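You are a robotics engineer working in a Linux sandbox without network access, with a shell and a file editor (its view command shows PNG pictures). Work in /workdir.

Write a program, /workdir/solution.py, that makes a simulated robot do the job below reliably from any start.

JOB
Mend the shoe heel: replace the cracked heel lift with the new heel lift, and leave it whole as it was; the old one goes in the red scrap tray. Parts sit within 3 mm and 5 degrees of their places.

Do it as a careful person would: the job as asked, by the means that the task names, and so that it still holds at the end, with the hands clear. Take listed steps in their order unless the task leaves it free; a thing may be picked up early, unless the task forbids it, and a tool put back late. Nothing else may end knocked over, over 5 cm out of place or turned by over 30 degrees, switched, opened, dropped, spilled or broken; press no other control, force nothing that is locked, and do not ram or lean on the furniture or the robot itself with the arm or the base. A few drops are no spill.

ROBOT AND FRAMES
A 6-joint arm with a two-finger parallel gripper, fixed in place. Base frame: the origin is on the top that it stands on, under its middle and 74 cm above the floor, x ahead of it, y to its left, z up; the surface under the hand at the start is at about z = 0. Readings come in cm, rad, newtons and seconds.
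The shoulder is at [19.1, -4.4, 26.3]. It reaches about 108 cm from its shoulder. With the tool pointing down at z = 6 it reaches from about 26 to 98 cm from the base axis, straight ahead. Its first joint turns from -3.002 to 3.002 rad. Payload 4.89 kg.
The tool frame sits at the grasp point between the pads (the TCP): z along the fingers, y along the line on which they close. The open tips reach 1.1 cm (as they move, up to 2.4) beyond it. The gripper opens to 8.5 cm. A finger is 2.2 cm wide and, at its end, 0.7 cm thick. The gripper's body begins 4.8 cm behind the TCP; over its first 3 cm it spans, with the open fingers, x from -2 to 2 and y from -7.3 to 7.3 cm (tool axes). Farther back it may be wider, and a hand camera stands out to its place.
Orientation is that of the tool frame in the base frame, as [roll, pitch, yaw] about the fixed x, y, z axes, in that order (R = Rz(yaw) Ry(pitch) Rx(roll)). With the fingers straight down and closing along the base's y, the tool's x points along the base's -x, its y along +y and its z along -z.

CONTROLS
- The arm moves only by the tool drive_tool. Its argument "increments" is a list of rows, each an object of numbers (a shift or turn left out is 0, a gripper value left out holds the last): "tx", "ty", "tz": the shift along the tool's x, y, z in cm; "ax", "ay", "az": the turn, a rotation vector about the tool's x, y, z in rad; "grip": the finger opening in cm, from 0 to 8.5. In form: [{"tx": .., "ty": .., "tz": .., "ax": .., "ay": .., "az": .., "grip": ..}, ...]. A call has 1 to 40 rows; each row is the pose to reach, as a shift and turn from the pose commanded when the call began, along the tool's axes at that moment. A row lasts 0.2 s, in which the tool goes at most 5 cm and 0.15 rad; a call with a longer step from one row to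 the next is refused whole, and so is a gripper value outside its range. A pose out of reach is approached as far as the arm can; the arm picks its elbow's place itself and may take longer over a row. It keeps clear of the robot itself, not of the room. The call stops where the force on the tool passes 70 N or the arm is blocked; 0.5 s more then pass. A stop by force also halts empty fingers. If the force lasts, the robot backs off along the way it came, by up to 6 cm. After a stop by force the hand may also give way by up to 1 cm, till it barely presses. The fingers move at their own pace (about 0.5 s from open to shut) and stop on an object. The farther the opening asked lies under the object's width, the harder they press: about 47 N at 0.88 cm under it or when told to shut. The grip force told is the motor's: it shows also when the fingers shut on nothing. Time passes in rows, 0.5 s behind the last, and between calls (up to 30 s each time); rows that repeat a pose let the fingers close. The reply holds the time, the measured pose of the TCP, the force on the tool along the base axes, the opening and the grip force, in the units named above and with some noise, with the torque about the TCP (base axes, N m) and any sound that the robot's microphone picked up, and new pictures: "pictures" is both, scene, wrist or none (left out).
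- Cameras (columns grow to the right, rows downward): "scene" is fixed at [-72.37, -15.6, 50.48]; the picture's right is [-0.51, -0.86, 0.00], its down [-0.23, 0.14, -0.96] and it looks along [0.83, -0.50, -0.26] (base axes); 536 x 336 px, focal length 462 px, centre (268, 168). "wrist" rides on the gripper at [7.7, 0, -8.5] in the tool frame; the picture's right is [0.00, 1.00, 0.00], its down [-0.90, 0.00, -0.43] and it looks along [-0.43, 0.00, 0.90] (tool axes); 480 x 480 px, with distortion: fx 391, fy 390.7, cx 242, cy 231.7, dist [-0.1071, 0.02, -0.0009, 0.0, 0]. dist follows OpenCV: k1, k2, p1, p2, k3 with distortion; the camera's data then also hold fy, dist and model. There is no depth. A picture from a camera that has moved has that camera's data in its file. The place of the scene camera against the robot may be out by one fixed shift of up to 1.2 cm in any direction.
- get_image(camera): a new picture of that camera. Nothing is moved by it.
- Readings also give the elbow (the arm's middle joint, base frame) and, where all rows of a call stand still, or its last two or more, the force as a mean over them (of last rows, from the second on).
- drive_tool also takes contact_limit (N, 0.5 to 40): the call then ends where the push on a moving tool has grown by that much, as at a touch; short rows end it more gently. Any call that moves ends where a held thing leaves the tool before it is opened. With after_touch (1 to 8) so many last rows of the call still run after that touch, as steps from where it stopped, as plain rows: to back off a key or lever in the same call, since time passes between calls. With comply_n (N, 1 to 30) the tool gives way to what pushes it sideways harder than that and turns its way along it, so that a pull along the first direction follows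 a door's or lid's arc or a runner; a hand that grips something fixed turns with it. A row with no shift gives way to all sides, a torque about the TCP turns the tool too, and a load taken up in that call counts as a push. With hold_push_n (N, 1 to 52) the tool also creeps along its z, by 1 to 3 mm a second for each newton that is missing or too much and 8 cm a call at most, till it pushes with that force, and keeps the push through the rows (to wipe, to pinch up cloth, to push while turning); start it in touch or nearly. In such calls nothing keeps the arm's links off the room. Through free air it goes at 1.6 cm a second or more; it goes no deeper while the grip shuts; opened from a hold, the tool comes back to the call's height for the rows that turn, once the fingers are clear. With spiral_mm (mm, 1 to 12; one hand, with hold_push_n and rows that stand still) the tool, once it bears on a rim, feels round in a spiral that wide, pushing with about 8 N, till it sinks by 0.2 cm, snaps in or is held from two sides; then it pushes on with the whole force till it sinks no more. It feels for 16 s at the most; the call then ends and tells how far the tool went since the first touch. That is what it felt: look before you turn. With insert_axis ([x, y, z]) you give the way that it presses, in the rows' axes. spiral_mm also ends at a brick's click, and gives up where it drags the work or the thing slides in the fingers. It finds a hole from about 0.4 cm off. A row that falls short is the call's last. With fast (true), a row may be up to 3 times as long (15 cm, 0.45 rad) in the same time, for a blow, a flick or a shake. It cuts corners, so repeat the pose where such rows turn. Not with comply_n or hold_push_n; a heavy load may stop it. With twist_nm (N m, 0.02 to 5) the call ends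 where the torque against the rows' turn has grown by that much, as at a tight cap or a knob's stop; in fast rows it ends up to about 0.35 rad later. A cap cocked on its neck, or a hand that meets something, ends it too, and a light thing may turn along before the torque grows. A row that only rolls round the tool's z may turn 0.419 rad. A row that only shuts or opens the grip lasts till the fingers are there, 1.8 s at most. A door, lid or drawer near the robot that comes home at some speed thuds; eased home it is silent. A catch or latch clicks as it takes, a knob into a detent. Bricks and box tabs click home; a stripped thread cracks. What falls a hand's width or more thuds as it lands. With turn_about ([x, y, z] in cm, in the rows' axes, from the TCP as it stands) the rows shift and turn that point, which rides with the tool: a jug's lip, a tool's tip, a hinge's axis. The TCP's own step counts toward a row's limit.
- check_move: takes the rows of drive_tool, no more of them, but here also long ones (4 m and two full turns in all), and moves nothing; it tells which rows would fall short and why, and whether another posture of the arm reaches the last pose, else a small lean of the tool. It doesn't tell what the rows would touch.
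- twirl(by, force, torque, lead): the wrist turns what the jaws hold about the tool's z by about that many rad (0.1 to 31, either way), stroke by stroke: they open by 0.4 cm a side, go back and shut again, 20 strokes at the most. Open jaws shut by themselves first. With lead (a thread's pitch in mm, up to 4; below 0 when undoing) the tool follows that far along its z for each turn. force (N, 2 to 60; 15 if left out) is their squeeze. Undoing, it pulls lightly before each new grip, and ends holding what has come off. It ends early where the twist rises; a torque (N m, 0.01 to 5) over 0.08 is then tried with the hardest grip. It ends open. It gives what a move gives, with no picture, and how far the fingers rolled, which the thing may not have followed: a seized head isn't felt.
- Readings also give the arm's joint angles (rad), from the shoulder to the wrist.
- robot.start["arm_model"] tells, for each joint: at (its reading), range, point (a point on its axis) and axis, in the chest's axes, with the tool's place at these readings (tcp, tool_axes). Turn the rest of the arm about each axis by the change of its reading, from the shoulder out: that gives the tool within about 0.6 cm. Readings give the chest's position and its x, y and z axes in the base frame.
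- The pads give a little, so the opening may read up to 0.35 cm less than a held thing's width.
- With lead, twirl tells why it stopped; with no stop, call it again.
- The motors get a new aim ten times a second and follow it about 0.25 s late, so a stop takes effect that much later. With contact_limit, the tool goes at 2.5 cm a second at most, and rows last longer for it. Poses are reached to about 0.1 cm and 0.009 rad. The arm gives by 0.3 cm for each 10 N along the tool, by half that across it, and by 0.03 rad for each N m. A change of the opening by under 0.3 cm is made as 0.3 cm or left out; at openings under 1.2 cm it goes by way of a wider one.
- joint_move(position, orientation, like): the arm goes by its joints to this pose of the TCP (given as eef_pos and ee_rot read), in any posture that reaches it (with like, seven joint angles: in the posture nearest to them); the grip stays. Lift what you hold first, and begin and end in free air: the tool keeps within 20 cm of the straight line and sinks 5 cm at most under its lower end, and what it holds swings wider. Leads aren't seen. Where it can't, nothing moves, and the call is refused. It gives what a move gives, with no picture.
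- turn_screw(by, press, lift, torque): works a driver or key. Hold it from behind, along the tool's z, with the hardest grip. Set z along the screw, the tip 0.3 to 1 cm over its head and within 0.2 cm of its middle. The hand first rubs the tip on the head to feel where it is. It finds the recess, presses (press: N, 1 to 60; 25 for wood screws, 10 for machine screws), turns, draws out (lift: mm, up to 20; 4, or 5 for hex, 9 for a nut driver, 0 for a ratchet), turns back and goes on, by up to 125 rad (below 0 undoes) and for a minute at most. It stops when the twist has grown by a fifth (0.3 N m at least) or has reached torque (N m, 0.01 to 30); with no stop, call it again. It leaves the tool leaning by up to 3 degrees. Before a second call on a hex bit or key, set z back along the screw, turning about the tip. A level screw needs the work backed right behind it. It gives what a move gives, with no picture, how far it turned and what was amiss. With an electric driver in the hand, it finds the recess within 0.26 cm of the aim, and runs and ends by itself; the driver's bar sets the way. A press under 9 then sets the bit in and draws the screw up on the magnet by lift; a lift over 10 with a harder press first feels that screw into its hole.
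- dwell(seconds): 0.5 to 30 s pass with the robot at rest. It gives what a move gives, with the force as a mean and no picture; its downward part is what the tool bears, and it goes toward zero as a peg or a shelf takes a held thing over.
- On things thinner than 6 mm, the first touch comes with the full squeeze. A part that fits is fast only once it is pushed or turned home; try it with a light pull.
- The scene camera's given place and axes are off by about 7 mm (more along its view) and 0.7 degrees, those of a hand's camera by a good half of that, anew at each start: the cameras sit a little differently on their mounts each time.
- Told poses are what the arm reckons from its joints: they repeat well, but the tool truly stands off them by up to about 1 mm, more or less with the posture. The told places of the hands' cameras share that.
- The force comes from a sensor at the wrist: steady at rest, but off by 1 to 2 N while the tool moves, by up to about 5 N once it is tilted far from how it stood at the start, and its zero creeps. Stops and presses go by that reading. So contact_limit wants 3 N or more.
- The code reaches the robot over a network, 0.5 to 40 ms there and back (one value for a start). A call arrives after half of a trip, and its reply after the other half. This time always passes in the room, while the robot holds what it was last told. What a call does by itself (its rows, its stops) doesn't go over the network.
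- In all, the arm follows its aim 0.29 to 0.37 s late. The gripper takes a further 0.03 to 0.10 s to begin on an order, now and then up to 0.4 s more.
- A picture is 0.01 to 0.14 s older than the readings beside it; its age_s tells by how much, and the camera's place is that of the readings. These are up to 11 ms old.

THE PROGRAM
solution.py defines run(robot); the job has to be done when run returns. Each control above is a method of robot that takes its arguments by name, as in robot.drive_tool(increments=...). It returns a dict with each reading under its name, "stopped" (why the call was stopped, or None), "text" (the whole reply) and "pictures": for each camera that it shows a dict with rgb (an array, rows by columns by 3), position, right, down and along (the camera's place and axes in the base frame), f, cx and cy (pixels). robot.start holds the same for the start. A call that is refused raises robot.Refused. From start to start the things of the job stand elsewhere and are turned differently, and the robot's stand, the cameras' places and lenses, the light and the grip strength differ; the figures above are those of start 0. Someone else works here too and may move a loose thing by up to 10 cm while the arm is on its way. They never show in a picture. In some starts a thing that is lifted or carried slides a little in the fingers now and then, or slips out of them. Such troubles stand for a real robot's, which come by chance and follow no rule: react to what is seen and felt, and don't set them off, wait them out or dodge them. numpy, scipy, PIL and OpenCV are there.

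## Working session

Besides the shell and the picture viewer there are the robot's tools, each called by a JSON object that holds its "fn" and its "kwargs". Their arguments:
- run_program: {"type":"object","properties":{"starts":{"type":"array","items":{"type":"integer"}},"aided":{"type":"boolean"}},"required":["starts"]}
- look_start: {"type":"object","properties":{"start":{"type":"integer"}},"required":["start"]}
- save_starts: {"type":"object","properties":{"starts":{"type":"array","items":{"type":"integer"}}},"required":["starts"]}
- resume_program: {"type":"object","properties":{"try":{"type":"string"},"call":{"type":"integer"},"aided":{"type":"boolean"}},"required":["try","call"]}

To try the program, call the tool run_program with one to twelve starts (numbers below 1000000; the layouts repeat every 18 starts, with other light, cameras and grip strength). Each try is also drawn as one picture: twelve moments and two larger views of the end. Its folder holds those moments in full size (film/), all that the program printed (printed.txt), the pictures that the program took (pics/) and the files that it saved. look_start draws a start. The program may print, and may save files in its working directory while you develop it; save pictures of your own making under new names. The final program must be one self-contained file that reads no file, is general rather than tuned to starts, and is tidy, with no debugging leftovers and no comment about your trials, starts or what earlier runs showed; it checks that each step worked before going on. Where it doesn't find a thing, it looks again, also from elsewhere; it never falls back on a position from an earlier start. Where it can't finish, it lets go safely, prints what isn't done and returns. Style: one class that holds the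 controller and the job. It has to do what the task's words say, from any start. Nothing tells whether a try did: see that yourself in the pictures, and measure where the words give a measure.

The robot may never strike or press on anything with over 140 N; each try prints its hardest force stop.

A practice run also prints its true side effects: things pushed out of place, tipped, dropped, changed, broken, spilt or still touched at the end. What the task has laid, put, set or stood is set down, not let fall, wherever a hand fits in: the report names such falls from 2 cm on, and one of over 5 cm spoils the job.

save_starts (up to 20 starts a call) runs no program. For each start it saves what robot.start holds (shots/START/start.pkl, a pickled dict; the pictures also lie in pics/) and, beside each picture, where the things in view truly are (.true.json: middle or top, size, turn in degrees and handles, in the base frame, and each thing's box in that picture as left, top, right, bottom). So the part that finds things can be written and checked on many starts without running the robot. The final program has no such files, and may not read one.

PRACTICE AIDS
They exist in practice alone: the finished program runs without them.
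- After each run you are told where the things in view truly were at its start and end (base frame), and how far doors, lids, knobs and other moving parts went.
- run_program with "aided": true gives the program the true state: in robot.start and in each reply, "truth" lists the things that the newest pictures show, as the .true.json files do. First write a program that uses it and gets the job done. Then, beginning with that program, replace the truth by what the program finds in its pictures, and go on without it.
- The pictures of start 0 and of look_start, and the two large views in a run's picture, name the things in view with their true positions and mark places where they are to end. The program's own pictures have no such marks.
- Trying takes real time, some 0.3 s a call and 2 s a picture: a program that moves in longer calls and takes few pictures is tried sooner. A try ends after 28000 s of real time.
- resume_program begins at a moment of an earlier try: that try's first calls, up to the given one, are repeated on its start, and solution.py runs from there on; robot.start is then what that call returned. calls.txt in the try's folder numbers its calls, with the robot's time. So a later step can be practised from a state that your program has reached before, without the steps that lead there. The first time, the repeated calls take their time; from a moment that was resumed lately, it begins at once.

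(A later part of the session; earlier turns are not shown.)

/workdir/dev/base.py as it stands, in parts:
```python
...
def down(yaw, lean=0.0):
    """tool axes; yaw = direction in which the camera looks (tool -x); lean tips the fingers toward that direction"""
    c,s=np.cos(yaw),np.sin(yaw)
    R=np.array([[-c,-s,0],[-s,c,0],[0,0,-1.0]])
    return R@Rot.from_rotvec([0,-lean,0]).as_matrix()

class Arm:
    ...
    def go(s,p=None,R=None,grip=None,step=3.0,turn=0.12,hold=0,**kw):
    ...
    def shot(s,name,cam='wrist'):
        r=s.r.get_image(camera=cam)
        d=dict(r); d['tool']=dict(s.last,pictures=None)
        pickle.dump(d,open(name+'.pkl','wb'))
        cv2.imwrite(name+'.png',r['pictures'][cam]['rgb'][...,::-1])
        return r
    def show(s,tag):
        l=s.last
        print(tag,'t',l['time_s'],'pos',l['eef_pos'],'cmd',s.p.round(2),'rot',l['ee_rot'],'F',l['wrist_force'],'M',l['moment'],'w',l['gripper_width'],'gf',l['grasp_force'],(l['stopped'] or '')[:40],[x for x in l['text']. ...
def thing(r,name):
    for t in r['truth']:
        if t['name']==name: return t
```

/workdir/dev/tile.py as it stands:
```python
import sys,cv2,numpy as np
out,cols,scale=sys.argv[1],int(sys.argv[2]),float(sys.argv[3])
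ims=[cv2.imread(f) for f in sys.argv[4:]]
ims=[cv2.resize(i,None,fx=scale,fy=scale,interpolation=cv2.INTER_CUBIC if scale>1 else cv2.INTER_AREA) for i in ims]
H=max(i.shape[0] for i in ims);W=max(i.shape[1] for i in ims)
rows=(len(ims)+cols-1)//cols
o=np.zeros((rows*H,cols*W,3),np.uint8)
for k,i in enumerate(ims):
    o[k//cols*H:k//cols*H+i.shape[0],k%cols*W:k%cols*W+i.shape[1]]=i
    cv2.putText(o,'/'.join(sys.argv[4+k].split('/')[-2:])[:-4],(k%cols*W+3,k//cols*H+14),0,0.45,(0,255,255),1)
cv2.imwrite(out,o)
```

```bash
cd /workdir; d=runs/005_start0; sed -E 's/rot \[[^]]*\] //' $d/printed.txt | cut -c1-175 | head -37; python3 dev/tile.py view/a.png 4 1.0 $d/over0.png $d/grip0.png $d/held0.png $d/put0.png $d/over1.png $d/grip1.png $d/held1.png $d/put1.png $d/over2.png $d/grip2.png $d/held2.png $d/over3.png $d/held3.png $d/put3.png $d/pins0.png $d/pins1.png
```

```text
at t 7.4 pos [30.92, -60.95, 17.18] cmd [ 30.9  -60.9   17.18] F [0.1, 0.1, -0.3] M [-0.03, 0.01, 0.0] w 6.44 gf 0.0  []
grip t 9.3 pos [30.9, -60.96, 17.2] cmd [ 30.9  -60.9   17.18] F [0.4, 0.3, 0.2] M [-0.04, 0.06, 0.02] w 5.0 gf 27.7  []
pull 0.2 t 10.6 pos [30.9, -60.96, 17.2] cmd [ 30.9  -60.9   17.38] F [0.5, -0.6, -5.6] M [-0.03, 0.06, 0.03] w 5.0 gf 27.7  []
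pull 0.4 t 11.8 pos [30.9, -60.96, 17.2] cmd [ 30.9  -60.9   17.58] F [0.7, -0.4, -12.2] M [-0.1, 0.07, 0.02] w 5.0 gf 27.4  []
pull 0.7 t 13.3 pos [30.9, -60.96, 17.21] cmd [ 30.9  -60.9   17.88] F [0.5, -1.2, -20.9] M [0.01, 0.03, 0.02] w 5.0 gf 27.8  []
pull 1.0 t 14.8 pos [30.93, -60.96, 18.2] cmd [ 30.9  -60.9   18.18] F [0.7, -0.5, -0.2] M [0.06, 0.1, -0.01] w 5.0 gf 27.9  ['heard: pop']
pull 1.5 t 16.4 pos [30.93, -60.96, 18.68] cmd [ 30.9  -60.9   18.68] F [0.2, 0.0, -1.0] M [0.0, 0.02, 0.0] w 5.0 gf 27.9  []
pull 2.5 t 18.5 pos [30.95, -60.9, 19.66] cmd [ 30.9  -60.9   19.68] F [0.8, 0.3, -0.4] M [-0.05, 0.11, -0.01] w 5.0 gf 27.5  []
pull 4 t 21.2 pos [30.95, -60.93, 21.18] cmd [ 30.9  -60.9   21.18] F [0.7, 0.2, -0.1] M [-0.03, 0.1, -0.01] w 5.0 gf 27.8  []
[('new heel lift', [23.6, -54.1, 0.5], 148.0, 0), ('pale heel lift', [30.9, -60.9, 13.3], -90.0, 0), ('dark heel lift', [30.9, -60.9, 14.3], -90.0, 0), ('black rubber heel tip
down t 28.0 pos [16.9, -63.01, 2.33] cmd [ 16.9  -63.01   2.33] F [0.6, 0.0, 0.7] M [-0.03, 0.09, 0.02] w 5.0 gf 27.6 stopped in row 8: the force on the tool  []
at t 37.8 pos [30.93, -60.85, 16.16] cmd [ 30.9  -60.9   16.18] F [0.6, -0.1, 0.2] M [-0.01, 0.07, 0.02] w 6.44 gf 0.0  []
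grip t 39.7 pos [30.94, -60.85, 16.18] cmd [ 30.9  -60.9   16.18] F [0.6, 0.4, 0.5] M [-0.07, 0.06, 0.02] w 5.0 gf 27.7  []
pull 0.2 t 41.0 pos [30.94, -60.84, 16.37] cmd [ 30.9  -60.9   16.38] F [0.7, 0.2, -0.5] M [-0.02, 0.1, 0.02] w 5.0 gf 27.8  []
pull 0.4 t 42.2 pos [30.93, -60.85, 16.56] cmd [ 30.9  -60.9   16.58] F [0.5, 0.6, 0.1] M [-0.08, 0.06, 0.0] w 5.0 gf 27.9  []
pull 0.7 t 43.7 pos [30.96, -60.83, 16.88] cmd [ 30.9  -60.9   16.88] F [0.4, 0.4, -0.5] M [-0.07, 0.06, 0.0] w 5.0 gf 27.8  []
pull 1.0 t 45.2 pos [30.93, -60.83, 17.18] cmd [ 30.9  -60.9   17.18] F [0.2, 0.4, -0.6] M [-0.06, 0.05, -0.01] w 5.0 gf 28.1  []
pull 1.5 t 46.8 pos [30.94, -60.83, 17.69] cmd [ 30.9  -60.9   17.68] F [0.7, 0.3, -0.6] M [-0.05, 0.1, -0.01] w 5.0 gf 28.2  []
pull 2.5 t 48.9 pos [30.92, -60.86, 18.72] cmd [ 30.9  -60.9   18.68] F [0.5, 0.2, -0.6] M [-0.02, 0.05, 0.0] w 5.0 gf 28.0  []
pull 4 t 51.5 pos [30.88, -60.86, 20.22] cmd [ 30.9  -60.9   20.18] F [0.6, -0.4, -0.5] M [0.04, 0.1, -0.02] w 5.0 gf 27.9  []
[('new heel lift', [23.6, -54.1, 0.5], 148.0, 0), ('pale heel lift', [30.9, -60.9, 13.3], -90.0, 0), ('dark heel lift', [30.9, -60.9, 18.3], -90.0, 0), ('black rubber heel tip
down t 59.2 pos [8.9, -62.85, 2.37] cmd [  8.9  -62.85   2.37] F [-0.1, 0.0, 0.3] M [-0.05, -0.01, 0.02] w 5.0 gf 28.4 stopped in row 9: the force on the tool  []
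at t 69.7 pos [30.94, -60.88, 15.22] cmd [ 30.9  -60.9   15.18] F [0.4, 0.3, 0.4] M [-0.05, 0.05, 0.0] w 6.44 gf 0.1  []
grip t 71.5 pos [30.94, -60.88, 15.23] cmd [ 30.9  -60.9   15.18] F [0.4, 0.4, 0.4] M [-0.08, 0.05, 0.01] w 5.0 gf 28.2  []
pull 0.2 t 72.8 pos [30.94, -60.88, 15.41] cmd [ 30.9  -60.9   15.38] F [0.2, 0.1, 0.5] M [-0.03, 0.02, 0.0] w 5.0 gf 27.8  []
pull 0.4 t 74.3 pos [30.93, -60.87, 15.61] cmd [ 30.9  -60.9   15.58] F [0.2, -0.4, -0.6] M [0.05, 0.03, 0.0] w 5.0 gf 28.2  []
pull 0.7 t 75.8 pos [30.93, -60.89, 15.86] cmd [ 30.9  -60.9   15.88] F [0.4, 0.6, -0.6] M [-0.11, 0.06, 0.0] w 5.0 gf 27.5  []
pull 1.0 t 77.2 pos [30.93, -60.85, 16.21] cmd [ 30.9  -60.9   16.18] F [0.7, 0.5, -0.7] M [-0.08, 0.1, 0.0] w 5.0 gf 27.4  []
pull 1.5 t 78.9 pos [30.91, -60.87, 16.65] cmd [ 30.9  -60.9   16.68] F [0.2, 0.3, -1.1] M [-0.05, 0.03, -0.02] w 5.0 gf 27.9  []
pull 2.5 t 80.9 pos [30.92, -60.86, 17.7] cmd [ 30.9  -60.9   17.68] F [0.6, 0.5, -0.6] M [-0.07, 0.08, 0.01] w 5.0 gf 28.0  []
pull 4 t 83.6 pos [30.93, -60.9, 19.2] cmd [ 30.93 -60.9   19.2 ] F [0.2, 0.2, -0.2] M [-0.03, 0.02, -0.02] w 4.32 gf 0.0 stopped in row 10: the held thing left t []
[('new heel lift', [23.6, -54.1, 0.5], 148.0, 0), ('pale heel lift', [30.9, -60.9, 13.3], -90.0, 0), ('dark heel lift', [8.9, -62.9, 0.5], -90.0, 0), ('black rubber heel tip',
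down t 91.4 pos [16.93, -43.86, 2.23] cmd [ 16.93 -43.86   2.23] F [0.3, 0.9, 1.3] M [-0.17, 0.02, 0.01] w 4.32 gf 0.2 stopped in row 9: the force on the tool  []
at t 102.0 pos [30.87, -60.97, 14.22] cmd [ 30.9  -60.9   14.18] F [0.6, 0.4, 0.5] M [-0.07, 0.1, 0.01] w 6.44 gf 0.0  []
grip t 103.9 pos [30.87, -60.97, 14.24] cmd [ 30.9  -60.9   14.18] F [0.6, -0.1, 0.3] M [0.01, 0.09, 0.01] w 5.0 gf 28.1  []
pull 0.2 t 105.2 pos [30.87, -60.95, 14.35] cmd [ 30.9  -60.9   14.38] F [0.7, 0.0, 0.0] M [0.02, 0.12, 0.0] w 5.0 gf 28.3  []
pull 0.4 t 106.6 pos [30.89, -60.94, 14.52] cmd [ 30.9  -60.9   14.58] F [1.0, -0.1, -0.6] M [0.0, 0.18, 0.0] w 5.0 gf 27.9  []
```

View /workdir/view/a.png

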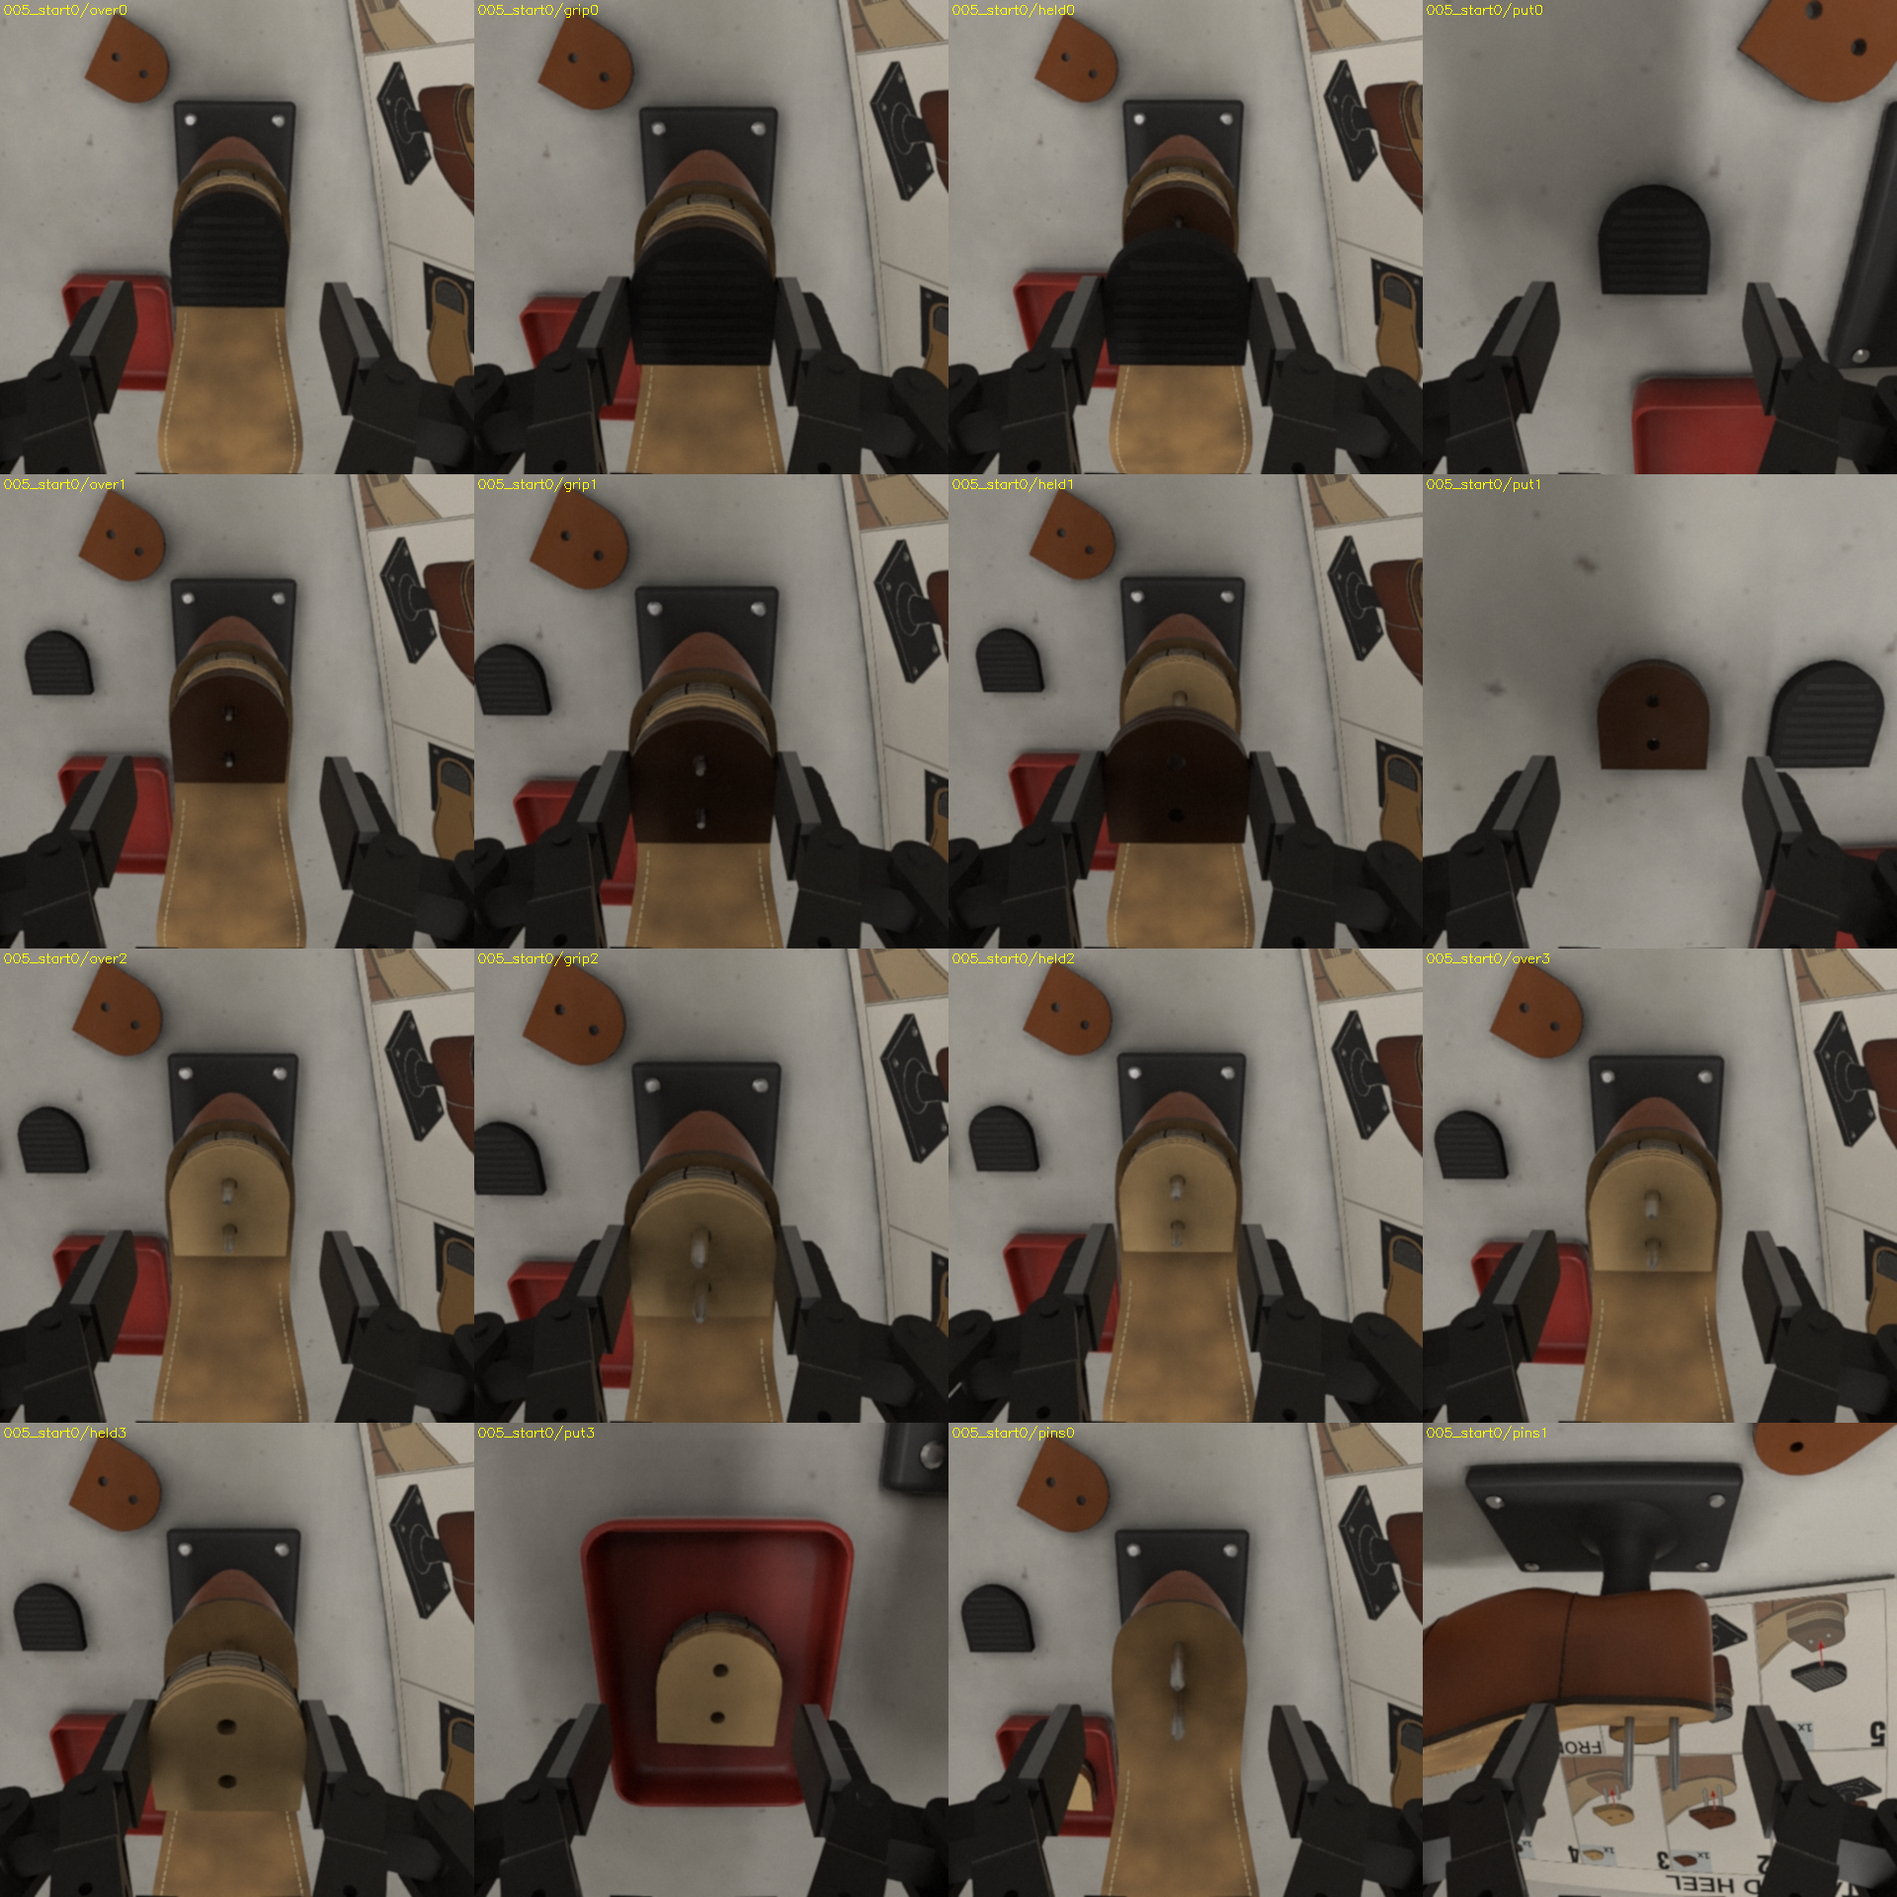

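```bash
cd /workdir; cat dev/base.py > solution.py; cat >> solution.py <<'E'

def run(robot):
    a=Arm(robot)
    t=thing(robot.start,'black rubber heel tip'); c=np.array(t['centre']); yaw=np.radians(t['yaw'])
    u=np.array([np.cos(yaw),np.sin(yaw),0]); v=np.array([-u[1],u[0],0]); z=np.array([0,0,1.])
    tz=c[2]-15.3
    o=c*[1,1,0]+tz*z
    def view(name,target,dist,dy,lean=0.0):
        R=down(yaw+dy,lean); al=R@np.array([-0.43,0,0.903])
        p=target-dist*al-R@np.array([7.7,0,-8.5])
        a.go(p,R,hold=2); a.show(name); a.shot(name)
    a.go(a.p+3*z)
    view('m0',o-5*v,56,0.0,-0.3)
    view('m1',o-5*v,56,np.pi/2,-0.3)
    view('h0',o+15*z,30,np.pi/2,0.0)
    view('h1',o+15*z,20,np.pi/2,0.4)
    view('h2',o+15*z,22,np.pi/4,0.0)
    view('h3',o+15*z,20,0,0.0)
    view('h4',o+15*z,20,0,0.4)
    view('h5',o+15*z,22,-np.pi/4,0.0)
    view('h6',o+15*z,24,-np.pi/2,-0.2)
    view('h7',o+15*z+8*u,32,0,-0.4)
    view('h8',o+12*z+8*u,32,np.pi/2,0.0)
    view('h9',o+10*z+8*u,32,np.pi/2,0.6)
    a.go(a.p+15*z,down(yaw+np.pi/2))
    n=np.array(thing(robot.start,'new heel lift')['centre'])
    view('n0',n,40,np.pi/2,0.0)
    view('n1',n,17,np.pi/2,0.0)
    view('n2',n,17,np.pi/4,-0.2)
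    view('n3',n,17,0,0.0)
    view('n4',n,17,0,0.3)
    view('n5',n,17,-0.4,-0.3)
E
```

```text
(no output)
```

{"fn": "run_program", "kwargs": {"starts": [2], "aided": true}}

```text
start 2: the program ran to its end; ended at 50 s after 38 calls; force stops 0; side effects: none; picture: runs/006_start2/film.png
truly, at the start (base frame, cm): new heel lift middle [46.1, -35.2, 0.5], turned 81.0 degrees; pale heel lift middle [64.9, -28.3, 13.3], turned -45.0 degrees; dark heel lift middle [64.9, -28.3, 14.3], turned -45.0 degrees; black rubber heel tip middle [64.9, -28.3, 15.3], turned -45.0 degrees; cracked heel lift middle [64.9, -28.3, 12.3], turned -45.0 degrees; heel scrap top [69.6, -47.8, 0.4], turned -45.0 degrees
truly, at the end (base frame, cm): new heel lift middle [46.1, -35.2, 0.5], turned 81.0 degrees; pale heel lift middle [64.9, -28.3, 13.3], turned -45.0 degrees; dark heel lift middle [64.9, -28.3, 14.3], turned -45.0 degrees; black rubber heel tip middle [64.9, -28.3, 15.3], turned -45.0 degrees; cracked heel lift middle [64.9, -28.3, 12.3], turned -45.0 degrees; red scrap tray middle [69.6, -47.8, 1.2], turned -45.0 degrees; type board middle [38.5, -4.0, 0.6], turned -45.0 degrees; leaflet middle [78.1, -8.6, 13.3], turned -40.0 degrees
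59.08, -34.08, 45.08] cmd [ 59.09 -34.11  45.03] rot [3.14, -0.302, -2.356] F [0.2, 0.1, -1.0] M [-0.08, 0.07, 0.01] w 8.5 gf 0.0  []
h0 t 10.4 pos [61.19, -32.02, 33.57] cmd [ 61.22 -31.98  33.59] rot [-3.138, 0.002, -2.358] F [0.4, -0.1, 0.0] M [-0.01, 0.07, 0.01] w 8.5 gf 0.0  []
h1 t 12.2 pos [61.61, -31.53, 23.5] cmd [ 61.68 -31.52  23.45] rot [3.14, 0.398, -2.358] F [0.3, 1.3, 0.3] M [-0.19, 0.06, -0.02] w 8.5 gf 0.1  []
h2 t 14.9 pos [63.07, -28.32, 26.43] cmd [ 63.14 -28.3   26.37] rot [-3.138, 0.002, 3.14] F [0.5, -0.3, -0.6] M [0.02, 0.08, 0.0] w 8.5 gf 0.1  []
h3 t 17.3 pos [64.27, -27.65, 24.57] cmd [ 64.26 -27.66  24.56] rot [-3.138, 0.0, 2.358] F [0.3, 0.5, 0.1] M [-0.09, 0.06, 0.01] w 8.5 gf 0.0  []
h4 t 19.2 pos [61.64, -25.11, 23.47] cmd [ 61.68 -25.08  23.45] rot [3.141, 0.403, 2.36] F [2.0, 0.1, 1.2] M [0.01, 0.32, -0.04] w 8.5 gf 0.1  []
h5 t 21.9 pos [64.83, -26.53, 26.33] cmd [ 64.9  -26.54  26.37] rot [3.14, 0.0, 1.571] F [-0.3, 0.4, -0.4] M [-0.07, -0.03, 0.0] w 8.5 gf 0.1  []
h6 t 24.3 pos [64.8, -28.34, 28.42] cmd [ 64.87 -28.33  28.43] rot [-3.14, -0.201, 0.787] F [0.1, 0.7, -0.2] M [-0.09, 0.04, -0.01] w 8.5 gf 0.1  []
h7 t 28.1 pos [71.96, -35.46, 35.95] cmd [ 72.23 -35.63  36.15] rot [3.14, -0.391, 2.33] F [-1.8, 0.4, -1.6] M [0.01, -0.17, -0.08] w 8.5 gf 0.0  []
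h8 t 31.9 pos [65.92, -37.89, 32.25] cmd [ 66.27 -38.24  32.4 ] rot [-3.136, -0.005, -2.384] F [1.3, 0.5, -0.6] M [-0.08, 0.2, -0.01] w 8.5 gf 0.0  []
h9 t 34.2 pos [58.32, -45.16, 23.27] cmd [ 58.88 -45.64  23.41] rot [-3.131, 0.599, -2.38] F [0.1, 2.1, 0.3] M [-0.24, 0.05, -0.09] w 8.5 gf 0.1  []
n0 t 38.6 pos [38.97, -40.79, 27.82] cmd [ 39.38 -41.92  28.12] rot [-3.135, 0.0, -2.384] F [0.5, -0.1, -0.1] M [0.02, 0.08, 0.0] w 8.5 gf 0.0  []
n1 t 41.3 pos [46.19, -34.17, 7.05] cmd [ 46.38 -34.92   7.35] rot [-3.135, 0.0, -2.384] F [-0.1, 0.4, 0.1] M [-0.07, -0.01, 0.0] w 8.5 gf 0.0  []
n2 t 43.7 pos [47.66, -34.5, 6.9] cmd [ 47.84 -35.2    7.14] rot [-3.138, -0.194, 3.113] F [-0.5, 0.3, -0.7] M [-0.06, -0.04, -0.01] w 8.5 gf 0.1  []
n3 t 46.2 pos [46.25, -34.72, 7.12] cmd [ 46.38 -35.48   7.35] rot [-3.138, 0.005, 2.328] F [0.7, -0.3, -0.6] M [0.03, 0.1, 0.0] w 8.5 gf 0.0  []
n4 t 47.8 pos [44.84, -33.28, 6.88] cmd [ 44.93 -34.03   7.16] rot [-3.136, 0.305, 2.33] F [1.5, 0.6, 1.2] M [-0.07, 0.25, -0.04] w 8.5 gf 0.1  []
n5 t 50.1 pos [46.8, -36.7, 6.71] cmd [ 47.   -37.42   6.93] rot [3.138, -0.292, 1.927] F [-1.1, 0.9, -1.1] M [-0.09, -0.12, -0.05] w 8.5 gf 0.0  []
```

```bash
cd /workdir; d=runs/006_start2; python3 dev/tile.py view/a.png 4 1.0 $d/m0.png $d/m1.png $d/h{0,1,2,3,4,5,6,7,8,9}.png $d/n{0,1,3,5}.png; python3 -c "
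import pickle
print(pickle.load(open('$d/h7.pkl','rb'))['tool']['text'])"
```

```text
time_s: 28.1
eef_pos: [71.96, -35.46, 35.95]
ee_rot: [3.14, -0.391, 2.33]
wrist_force: [-1.8, 0.4, -1.6]
moment: [0.01, -0.17, -0.08]
gripper_width: 8.5
grasp_force: 0.0
joint angles: [-0.689, 1.079, 0.0, 0.079, 0.77, 1.522, 0.112]
elbow: [35.4, -23.3, 46.41]
out of reach, approached as far as the arm can: row 14 (row 14: joint 3 at its end (1 is at the shoulder); short by 0.4 cm and 0.035 rad)
joints allow a turn about the tool's z of: [2.793, -3.142]
chest position: [0.01, 0.01, 26.31]
chest axes: [[1.0, 0.0, 0.0], [0.0, 1.0, 0.0], [0.0, 0.0, 1.0]]
```

View /workdir/view/a.png

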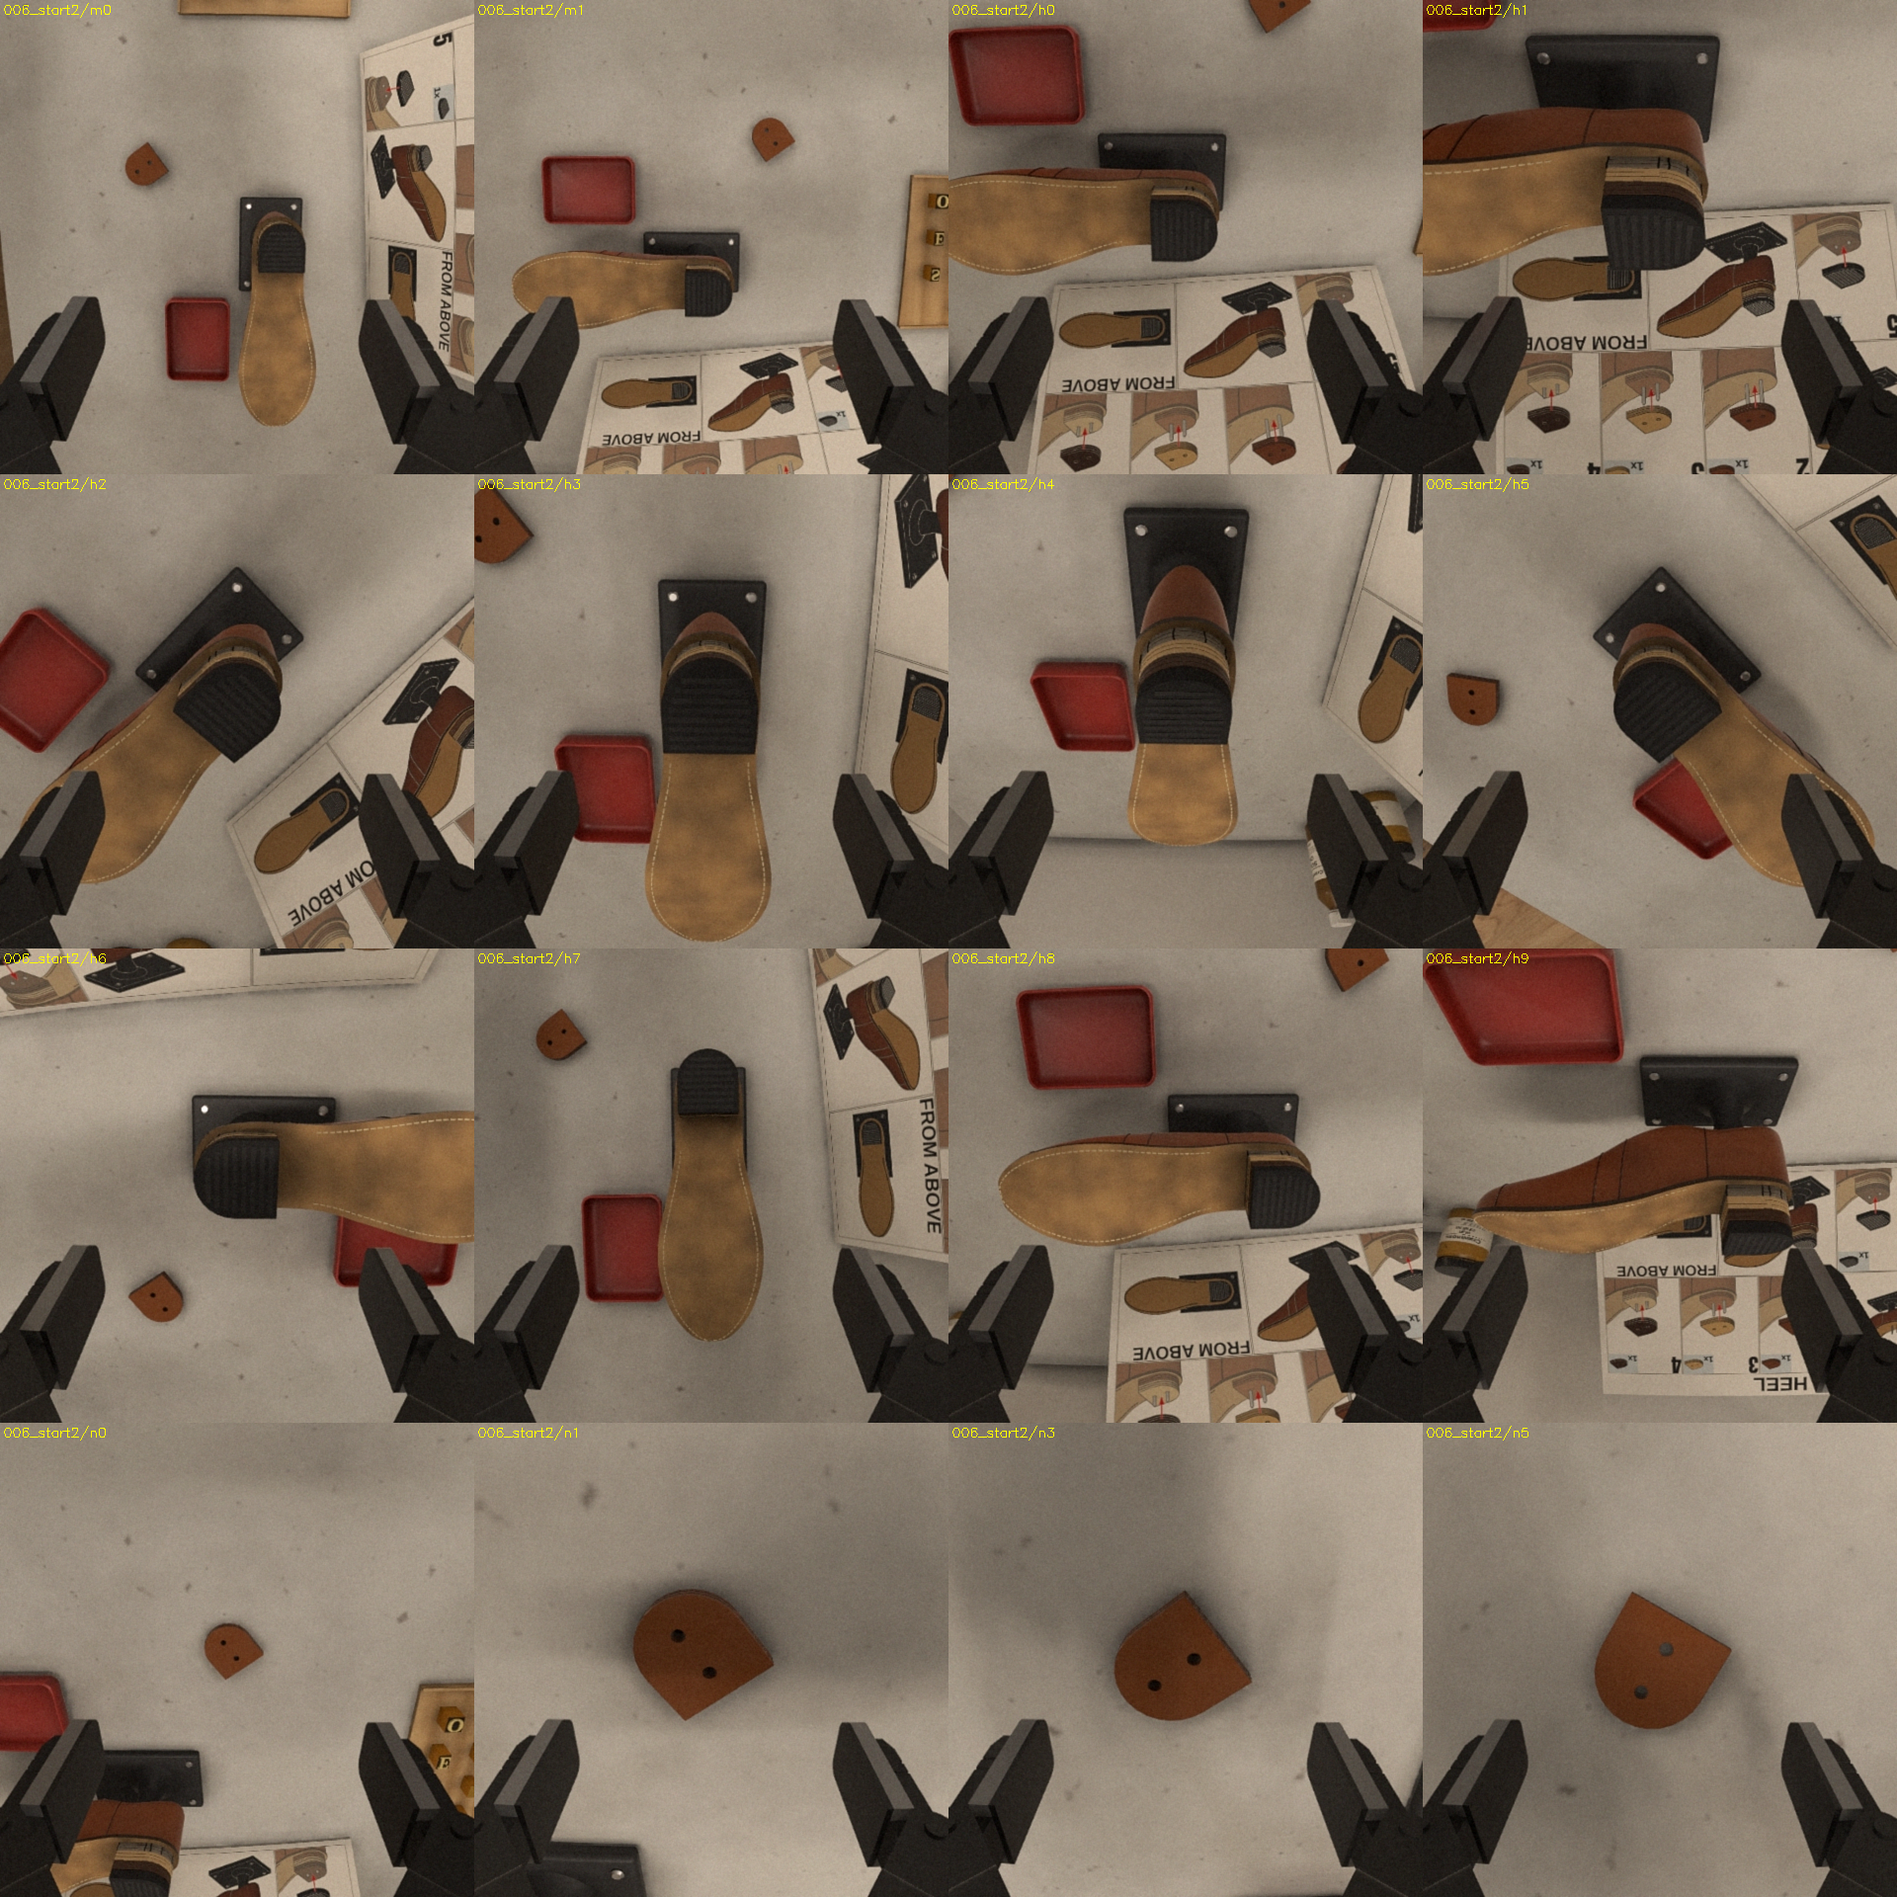

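```bash
cd /workdir; cat > dev/geo.py <<'E'
import pickle, numpy as np, cv2
from scipy.spatial.transform import Rotation as Rot
from scipy.optimize import least_squares
def load(f,cam='wrist'):
    d=pickle.load(open(f,'rb')); v=dict(d['pictures'][cam]); v['A']=np.array([v['right'],v['down'],v['along']]); v['tool']=d.get('tool'); v['truth']=d.get('truth'); return v
def proj(v,P,c=np.zeros(6)):
    Q=((P-v['position'])@v['A'].T-c[:3])@Rot.from_rotvec(c[3:]).as_matrix()
    x,y=Q[...,0]/Q[...,2],Q[...,1]/Q[...,2]
    k1,k2,p1,p2,k3=v.get('dist',np.zeros(5)); r=x*x+y*y; s=1+r*(k1+r*(k2+r*k3))
    return np.stack([v['cx']+v['f']*(x*s+2*p1*x*y+p2*(r+2*x*x)),v['cy']+v.get('fy',v['f'])*(y*s+p1*(r+2*y*y)+2*p2*x*y)],-1)
def ray(v,q,c=np.zeros(6)):
    K=np.array([[v['f'],0,v['cx']],[0,v.get('fy',v['f']),v['cy']],[0,0,1]])
    n=cv2.undistortPoints(np.array(q,float).reshape(-1,1,2),K,np.array(v.get('dist',np.zeros(5)),float)).reshape(-1,2)
    d=np.c_[n,np.ones(len(n))]@Rot.from_rotvec(c[3:]).as_matrix().T@v['A']
    return v['position']+c[:3]@v['A'],d/np.linalg.norm(d,axis=1)[:,None]
def tri(os,ds):
    M=sum(np.eye(3)-np.outer(d,d) for d in ds); b=sum((np.eye(3)-np.outer(d,d))@o for o,d in zip(os,ds)); return np.linalg.solve(M,b)
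def rect(v,o,eu,ev,hu,hv,res,c):
    a,b=np.meshgrid(np.arange(-hu,hu+1e-6,res),np.arange(hv,-hv-1e-6,-res))
    q=proj(v,o+a[...,None]*eu+b[...,None]*ev,c).astype(np.float32)
    return cv2.remap(v['rgb'],q[...,0],q[...,1],cv2.INTER_CUBIC)
E
cat > dev/ba.py <<'E'
import sys; sys.path.insert(0,'dev')
from geo import *
import glob
d=sys.argv[1]
V=[load(f) for f in sorted(glob.glob(d+'/*.pkl'))]
S=cv2.SIFT_create(contrastThreshold=0.015)
F=[S.detectAndCompute(cv2.cvtColor(v['rgb'],cv2.COLOR_RGB2GRAY),None) for v in V]
pairs=[]
for i in range(len(V)):
  for j in range(i):
    m=cv2.BFMatcher().knnMatch(F[i][1],F[j][1],k=2)
    m=[a for a,b in m if a.distance<0.7*b.distance]
    if len(m)<4: continue
    qi=np.array([F[i][0][a.queryIdx].pt for a in m])-.25;qj=np.array([F[j][0][a.trainIdx].pt for a in m])-.25
    k=np.linalg.norm(qi-qj,axis=1)>5
    if k.sum()>3: pairs.append((i,j,qi[k],qj[k]))
def res(c):
    out=[]
    for i,j,qi,qj in pairs:
        oi,di=ray(V[i],qi,c);oj,dj=ray(V[j],qj,c)
        b=oj-oi;b/=np.linalg.norm(b)
        e=np.einsum('ij,ij->i',np.cross(b,di),dj)/np.sqrt((np.cross(b,di)**2).sum(1)+(np.cross(b,dj)**2).sum(1))
        out.append(e*391)
    return np.concatenate(out)
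c=np.zeros(6)
for s in (4,1.5,0.5):
    r=least_squares(res,c,loss='cauchy',f_scale=s,x_scale=[1,1,1,.02,.02,.02]);c=r.x
    print(c.round(4),len(r.fun),np.median(abs(r.fun)))
np.save(d+'/cal.npy',c)
E
python3 dev/ba.py runs/006_start2
cat > dev/m1.py <<'E'
import sys; sys.path.insert(0,'dev')
from geo import *
d='runs/006_start2'; c=np.load(d+'/cal.npy')
y=np.radians(81); eu=np.array([np.cos(y),np.sin(y),0]);ev=np.array([-eu[1],eu[0],0])
ims=[]
def grid(im,h,res):
    im=im.copy()
    for k in np.arange(-int(h),int(h)+.1,1):
        x=int(round((k+h)/res)); im[:,x]=im[:,x]*.5+(0,127,127); im[x]=im[x]*.5+(0,127,127)
    return im
for n in ('n1','n3','n5'):
    ims.append(grid(rect(load(f'{d}/{n}.pkl'),np.array([46.1,-35.2,1.0]),eu,ev,3.2,3.2,0.0125,c),3.2,0.0125))
y=np.radians(-45); eu=np.array([np.cos(y),np.sin(y),0]);ev=np.array([-eu[1],eu[0],0])
for n in ('h2','h3','h6'):
    ims.append(grid(np.clip(rect(load(f'{d}/{n}.pkl'),np.array([64.9,-28.3,15.8]),eu,ev,3.2,3.2,0.0125,c)*1.8,0,255).astype(np.uint8),3.2,0.0125))
cv2.imwrite('view/a.png',np.vstack([np.hstack(ims[:3]),np.hstack(ims[3:])])[...,::-1])
E
python3 dev/m1.py
```

```text
[ 0.0648 -0.2406 -0.516  -0.0085  0.0082 -0.0096] 5466 1.0099814598650618
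[ 0.1374 -0.1996 -0.4915 -0.0077  0.0066 -0.0108] 5466 0.9671638157040854
[ 0.1557 -0.1769 -0.4924 -0.0072  0.0061 -0.0111] 5466 0.9750154028812907
```

View /workdir/view/a.png

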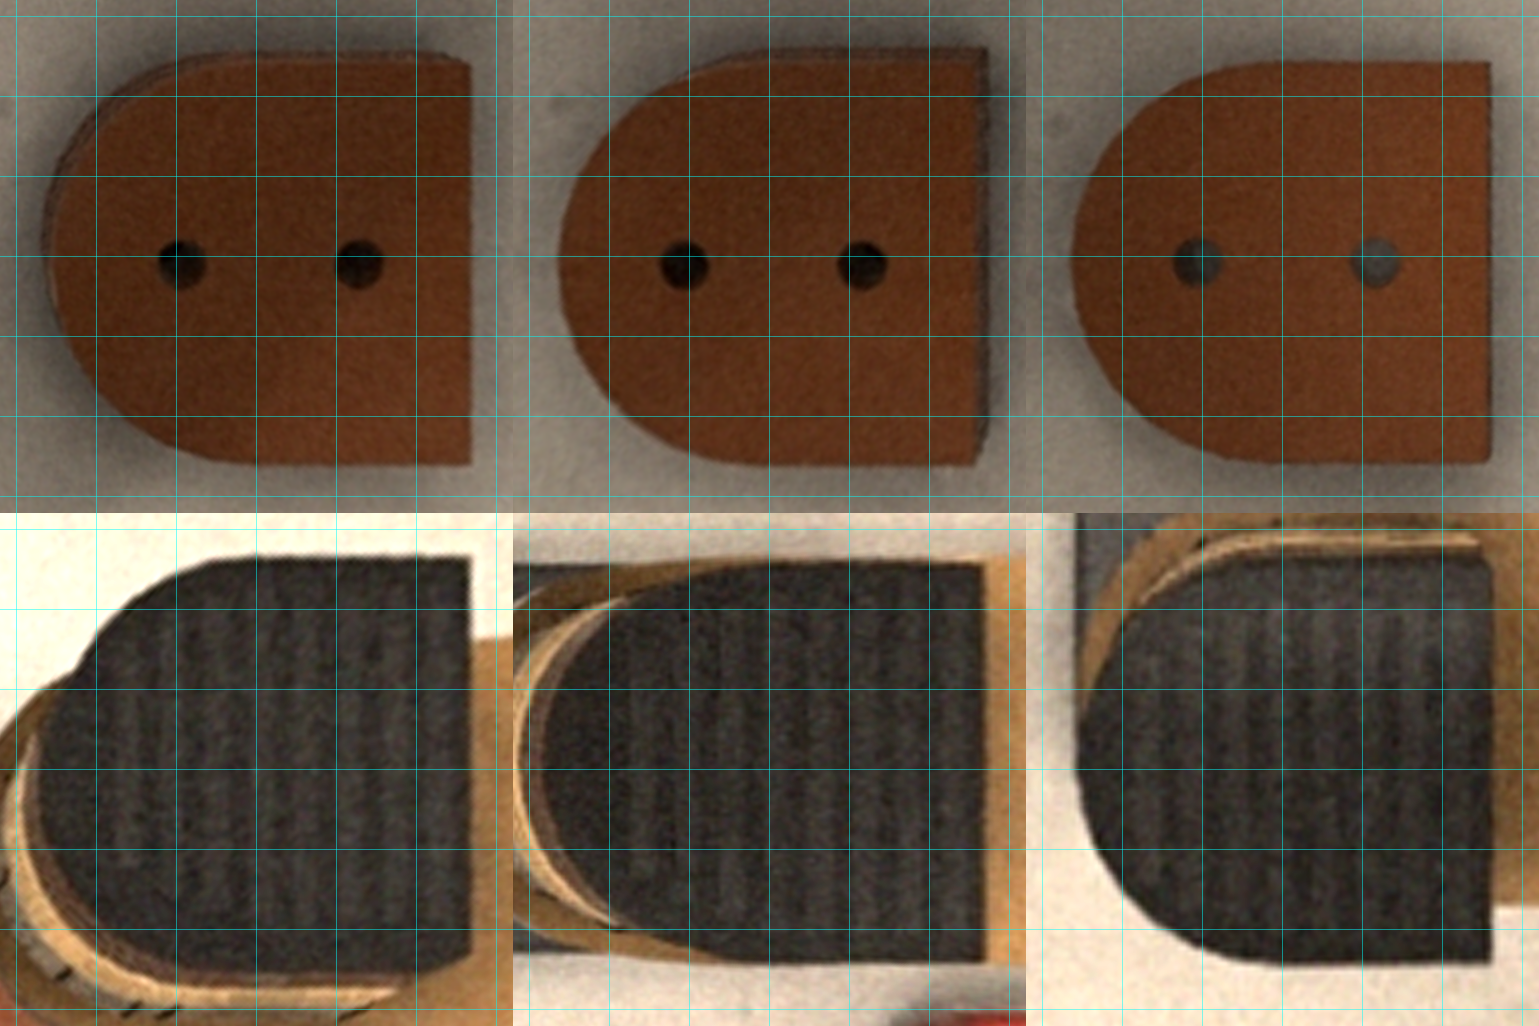

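```bash
cd /workdir; cat >> dev/ba.py <<'E'
k=0
for i,j,qi,qj in pairs:
    e=r.fun[k:k+len(qi)];k+=len(qi)
    if len(qi)>70: print(i,j,len(e),np.median(e).round(2),np.median(abs(e-np.median(e))).round(2),end=' | ')
E
python3 dev/ba.py runs/006_start2
cat > dev/m2.py <<'E'
import sys; sys.path.insert(0,'dev')
from geo import *
d='runs/006_start2'; c=np.load(d+'/cal.npy')
y=np.radians(-45); eu=np.array([np.cos(y),np.sin(y),0]);ev=np.array([-eu[1],eu[0],0]); z=np.array([0,0,1.])
o=np.array([64.9,-28.3,0])
def grid(im,res,st=2):
    im=im.copy();H,W=im.shape[:2]
    for k in np.arange(-20,20.1,st):
        x=int(round(W//2+k/res)); yy=int(round(H//2+k/res)); col=(0,127,127) if k else (127,127,0)
        if 0<=x<W: im[:,x]=im[:,x]*.5+col
        if 0<=yy<H: im[yy]=im[yy]*.5+col
    return im
ims=[grid(rect(load(f'{d}/h7.pkl'),o+8*eu+15*z,eu,ev,16,7,0.04,c),0.04),
 grid(rect(load(f'{d}/h7.pkl'),o+8*eu+1*z,eu,ev,16,7,0.04,c),0.04),
 grid(rect(load(f'{d}/h9.pkl'),o+8*eu+12*z-3*ev,eu,z,16,7,0.04,c),0.04),
 grid(rect(load(f'{d}/h8.pkl'),o+8*eu+1*z,eu,ev,16,7,0.04,c),0.04)]
cv2.imwrite('view/a.png',np.vstack([np.hstack(ims[:2]),np.hstack(ims[2:])])[...,::-1])
E
python3 dev/m2.py
```

```text
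[ 0.0648 -0.2406 -0.516  -0.0085  0.0082 -0.0096] 5466 1.0099814598650618
[ 0.1374 -0.1996 -0.4915 -0.0077  0.0066 -0.0108] 5466 0.9671638157040854
[ 0.1557 -0.1769 -0.4924 -0.0072  0.0061 -0.0111] 5466 0.9750154028812907
1 0 196 -0.11 0.19 | 2 0 109 -0.08 0.16 | 2 1 94 -0.18 0.34 | 7 0 122 0.05 0.15 | 7 1 111 -0.03 0.12 | 7 2 106 0.04 0.24 | 8 0 170 -0.04 0.16 | 8 1 154 -0.18 0.15 | 8 2 93 -0.15 0.31 | 8 7 126 0.06 0.2 | 9 0 129 -0.04 0.34 | 9 1 142 -0.03 0.2 | 9 7 75 -0.1 1.12 | 9 8 123 -0.16 0.32 | 10 0 108 0.01 0.2 | 10 1 88 -0.07 0.32 | 10 2 81 0.08 0.3 | 10 7 99 -0.04 0.23 | 10 8 86 -0.02 0.22 | 10 9 74 0.02 0.4 | 11 0 122 0.06 0.2 | 11 1 88 -0.04 0.22 | 11 7 99 -0.01 0.23 | 11 8 109 0.02 0.4 | 11 9 77 -0.05 0.18 | 11 10 132 0.07 0.21 | 
```

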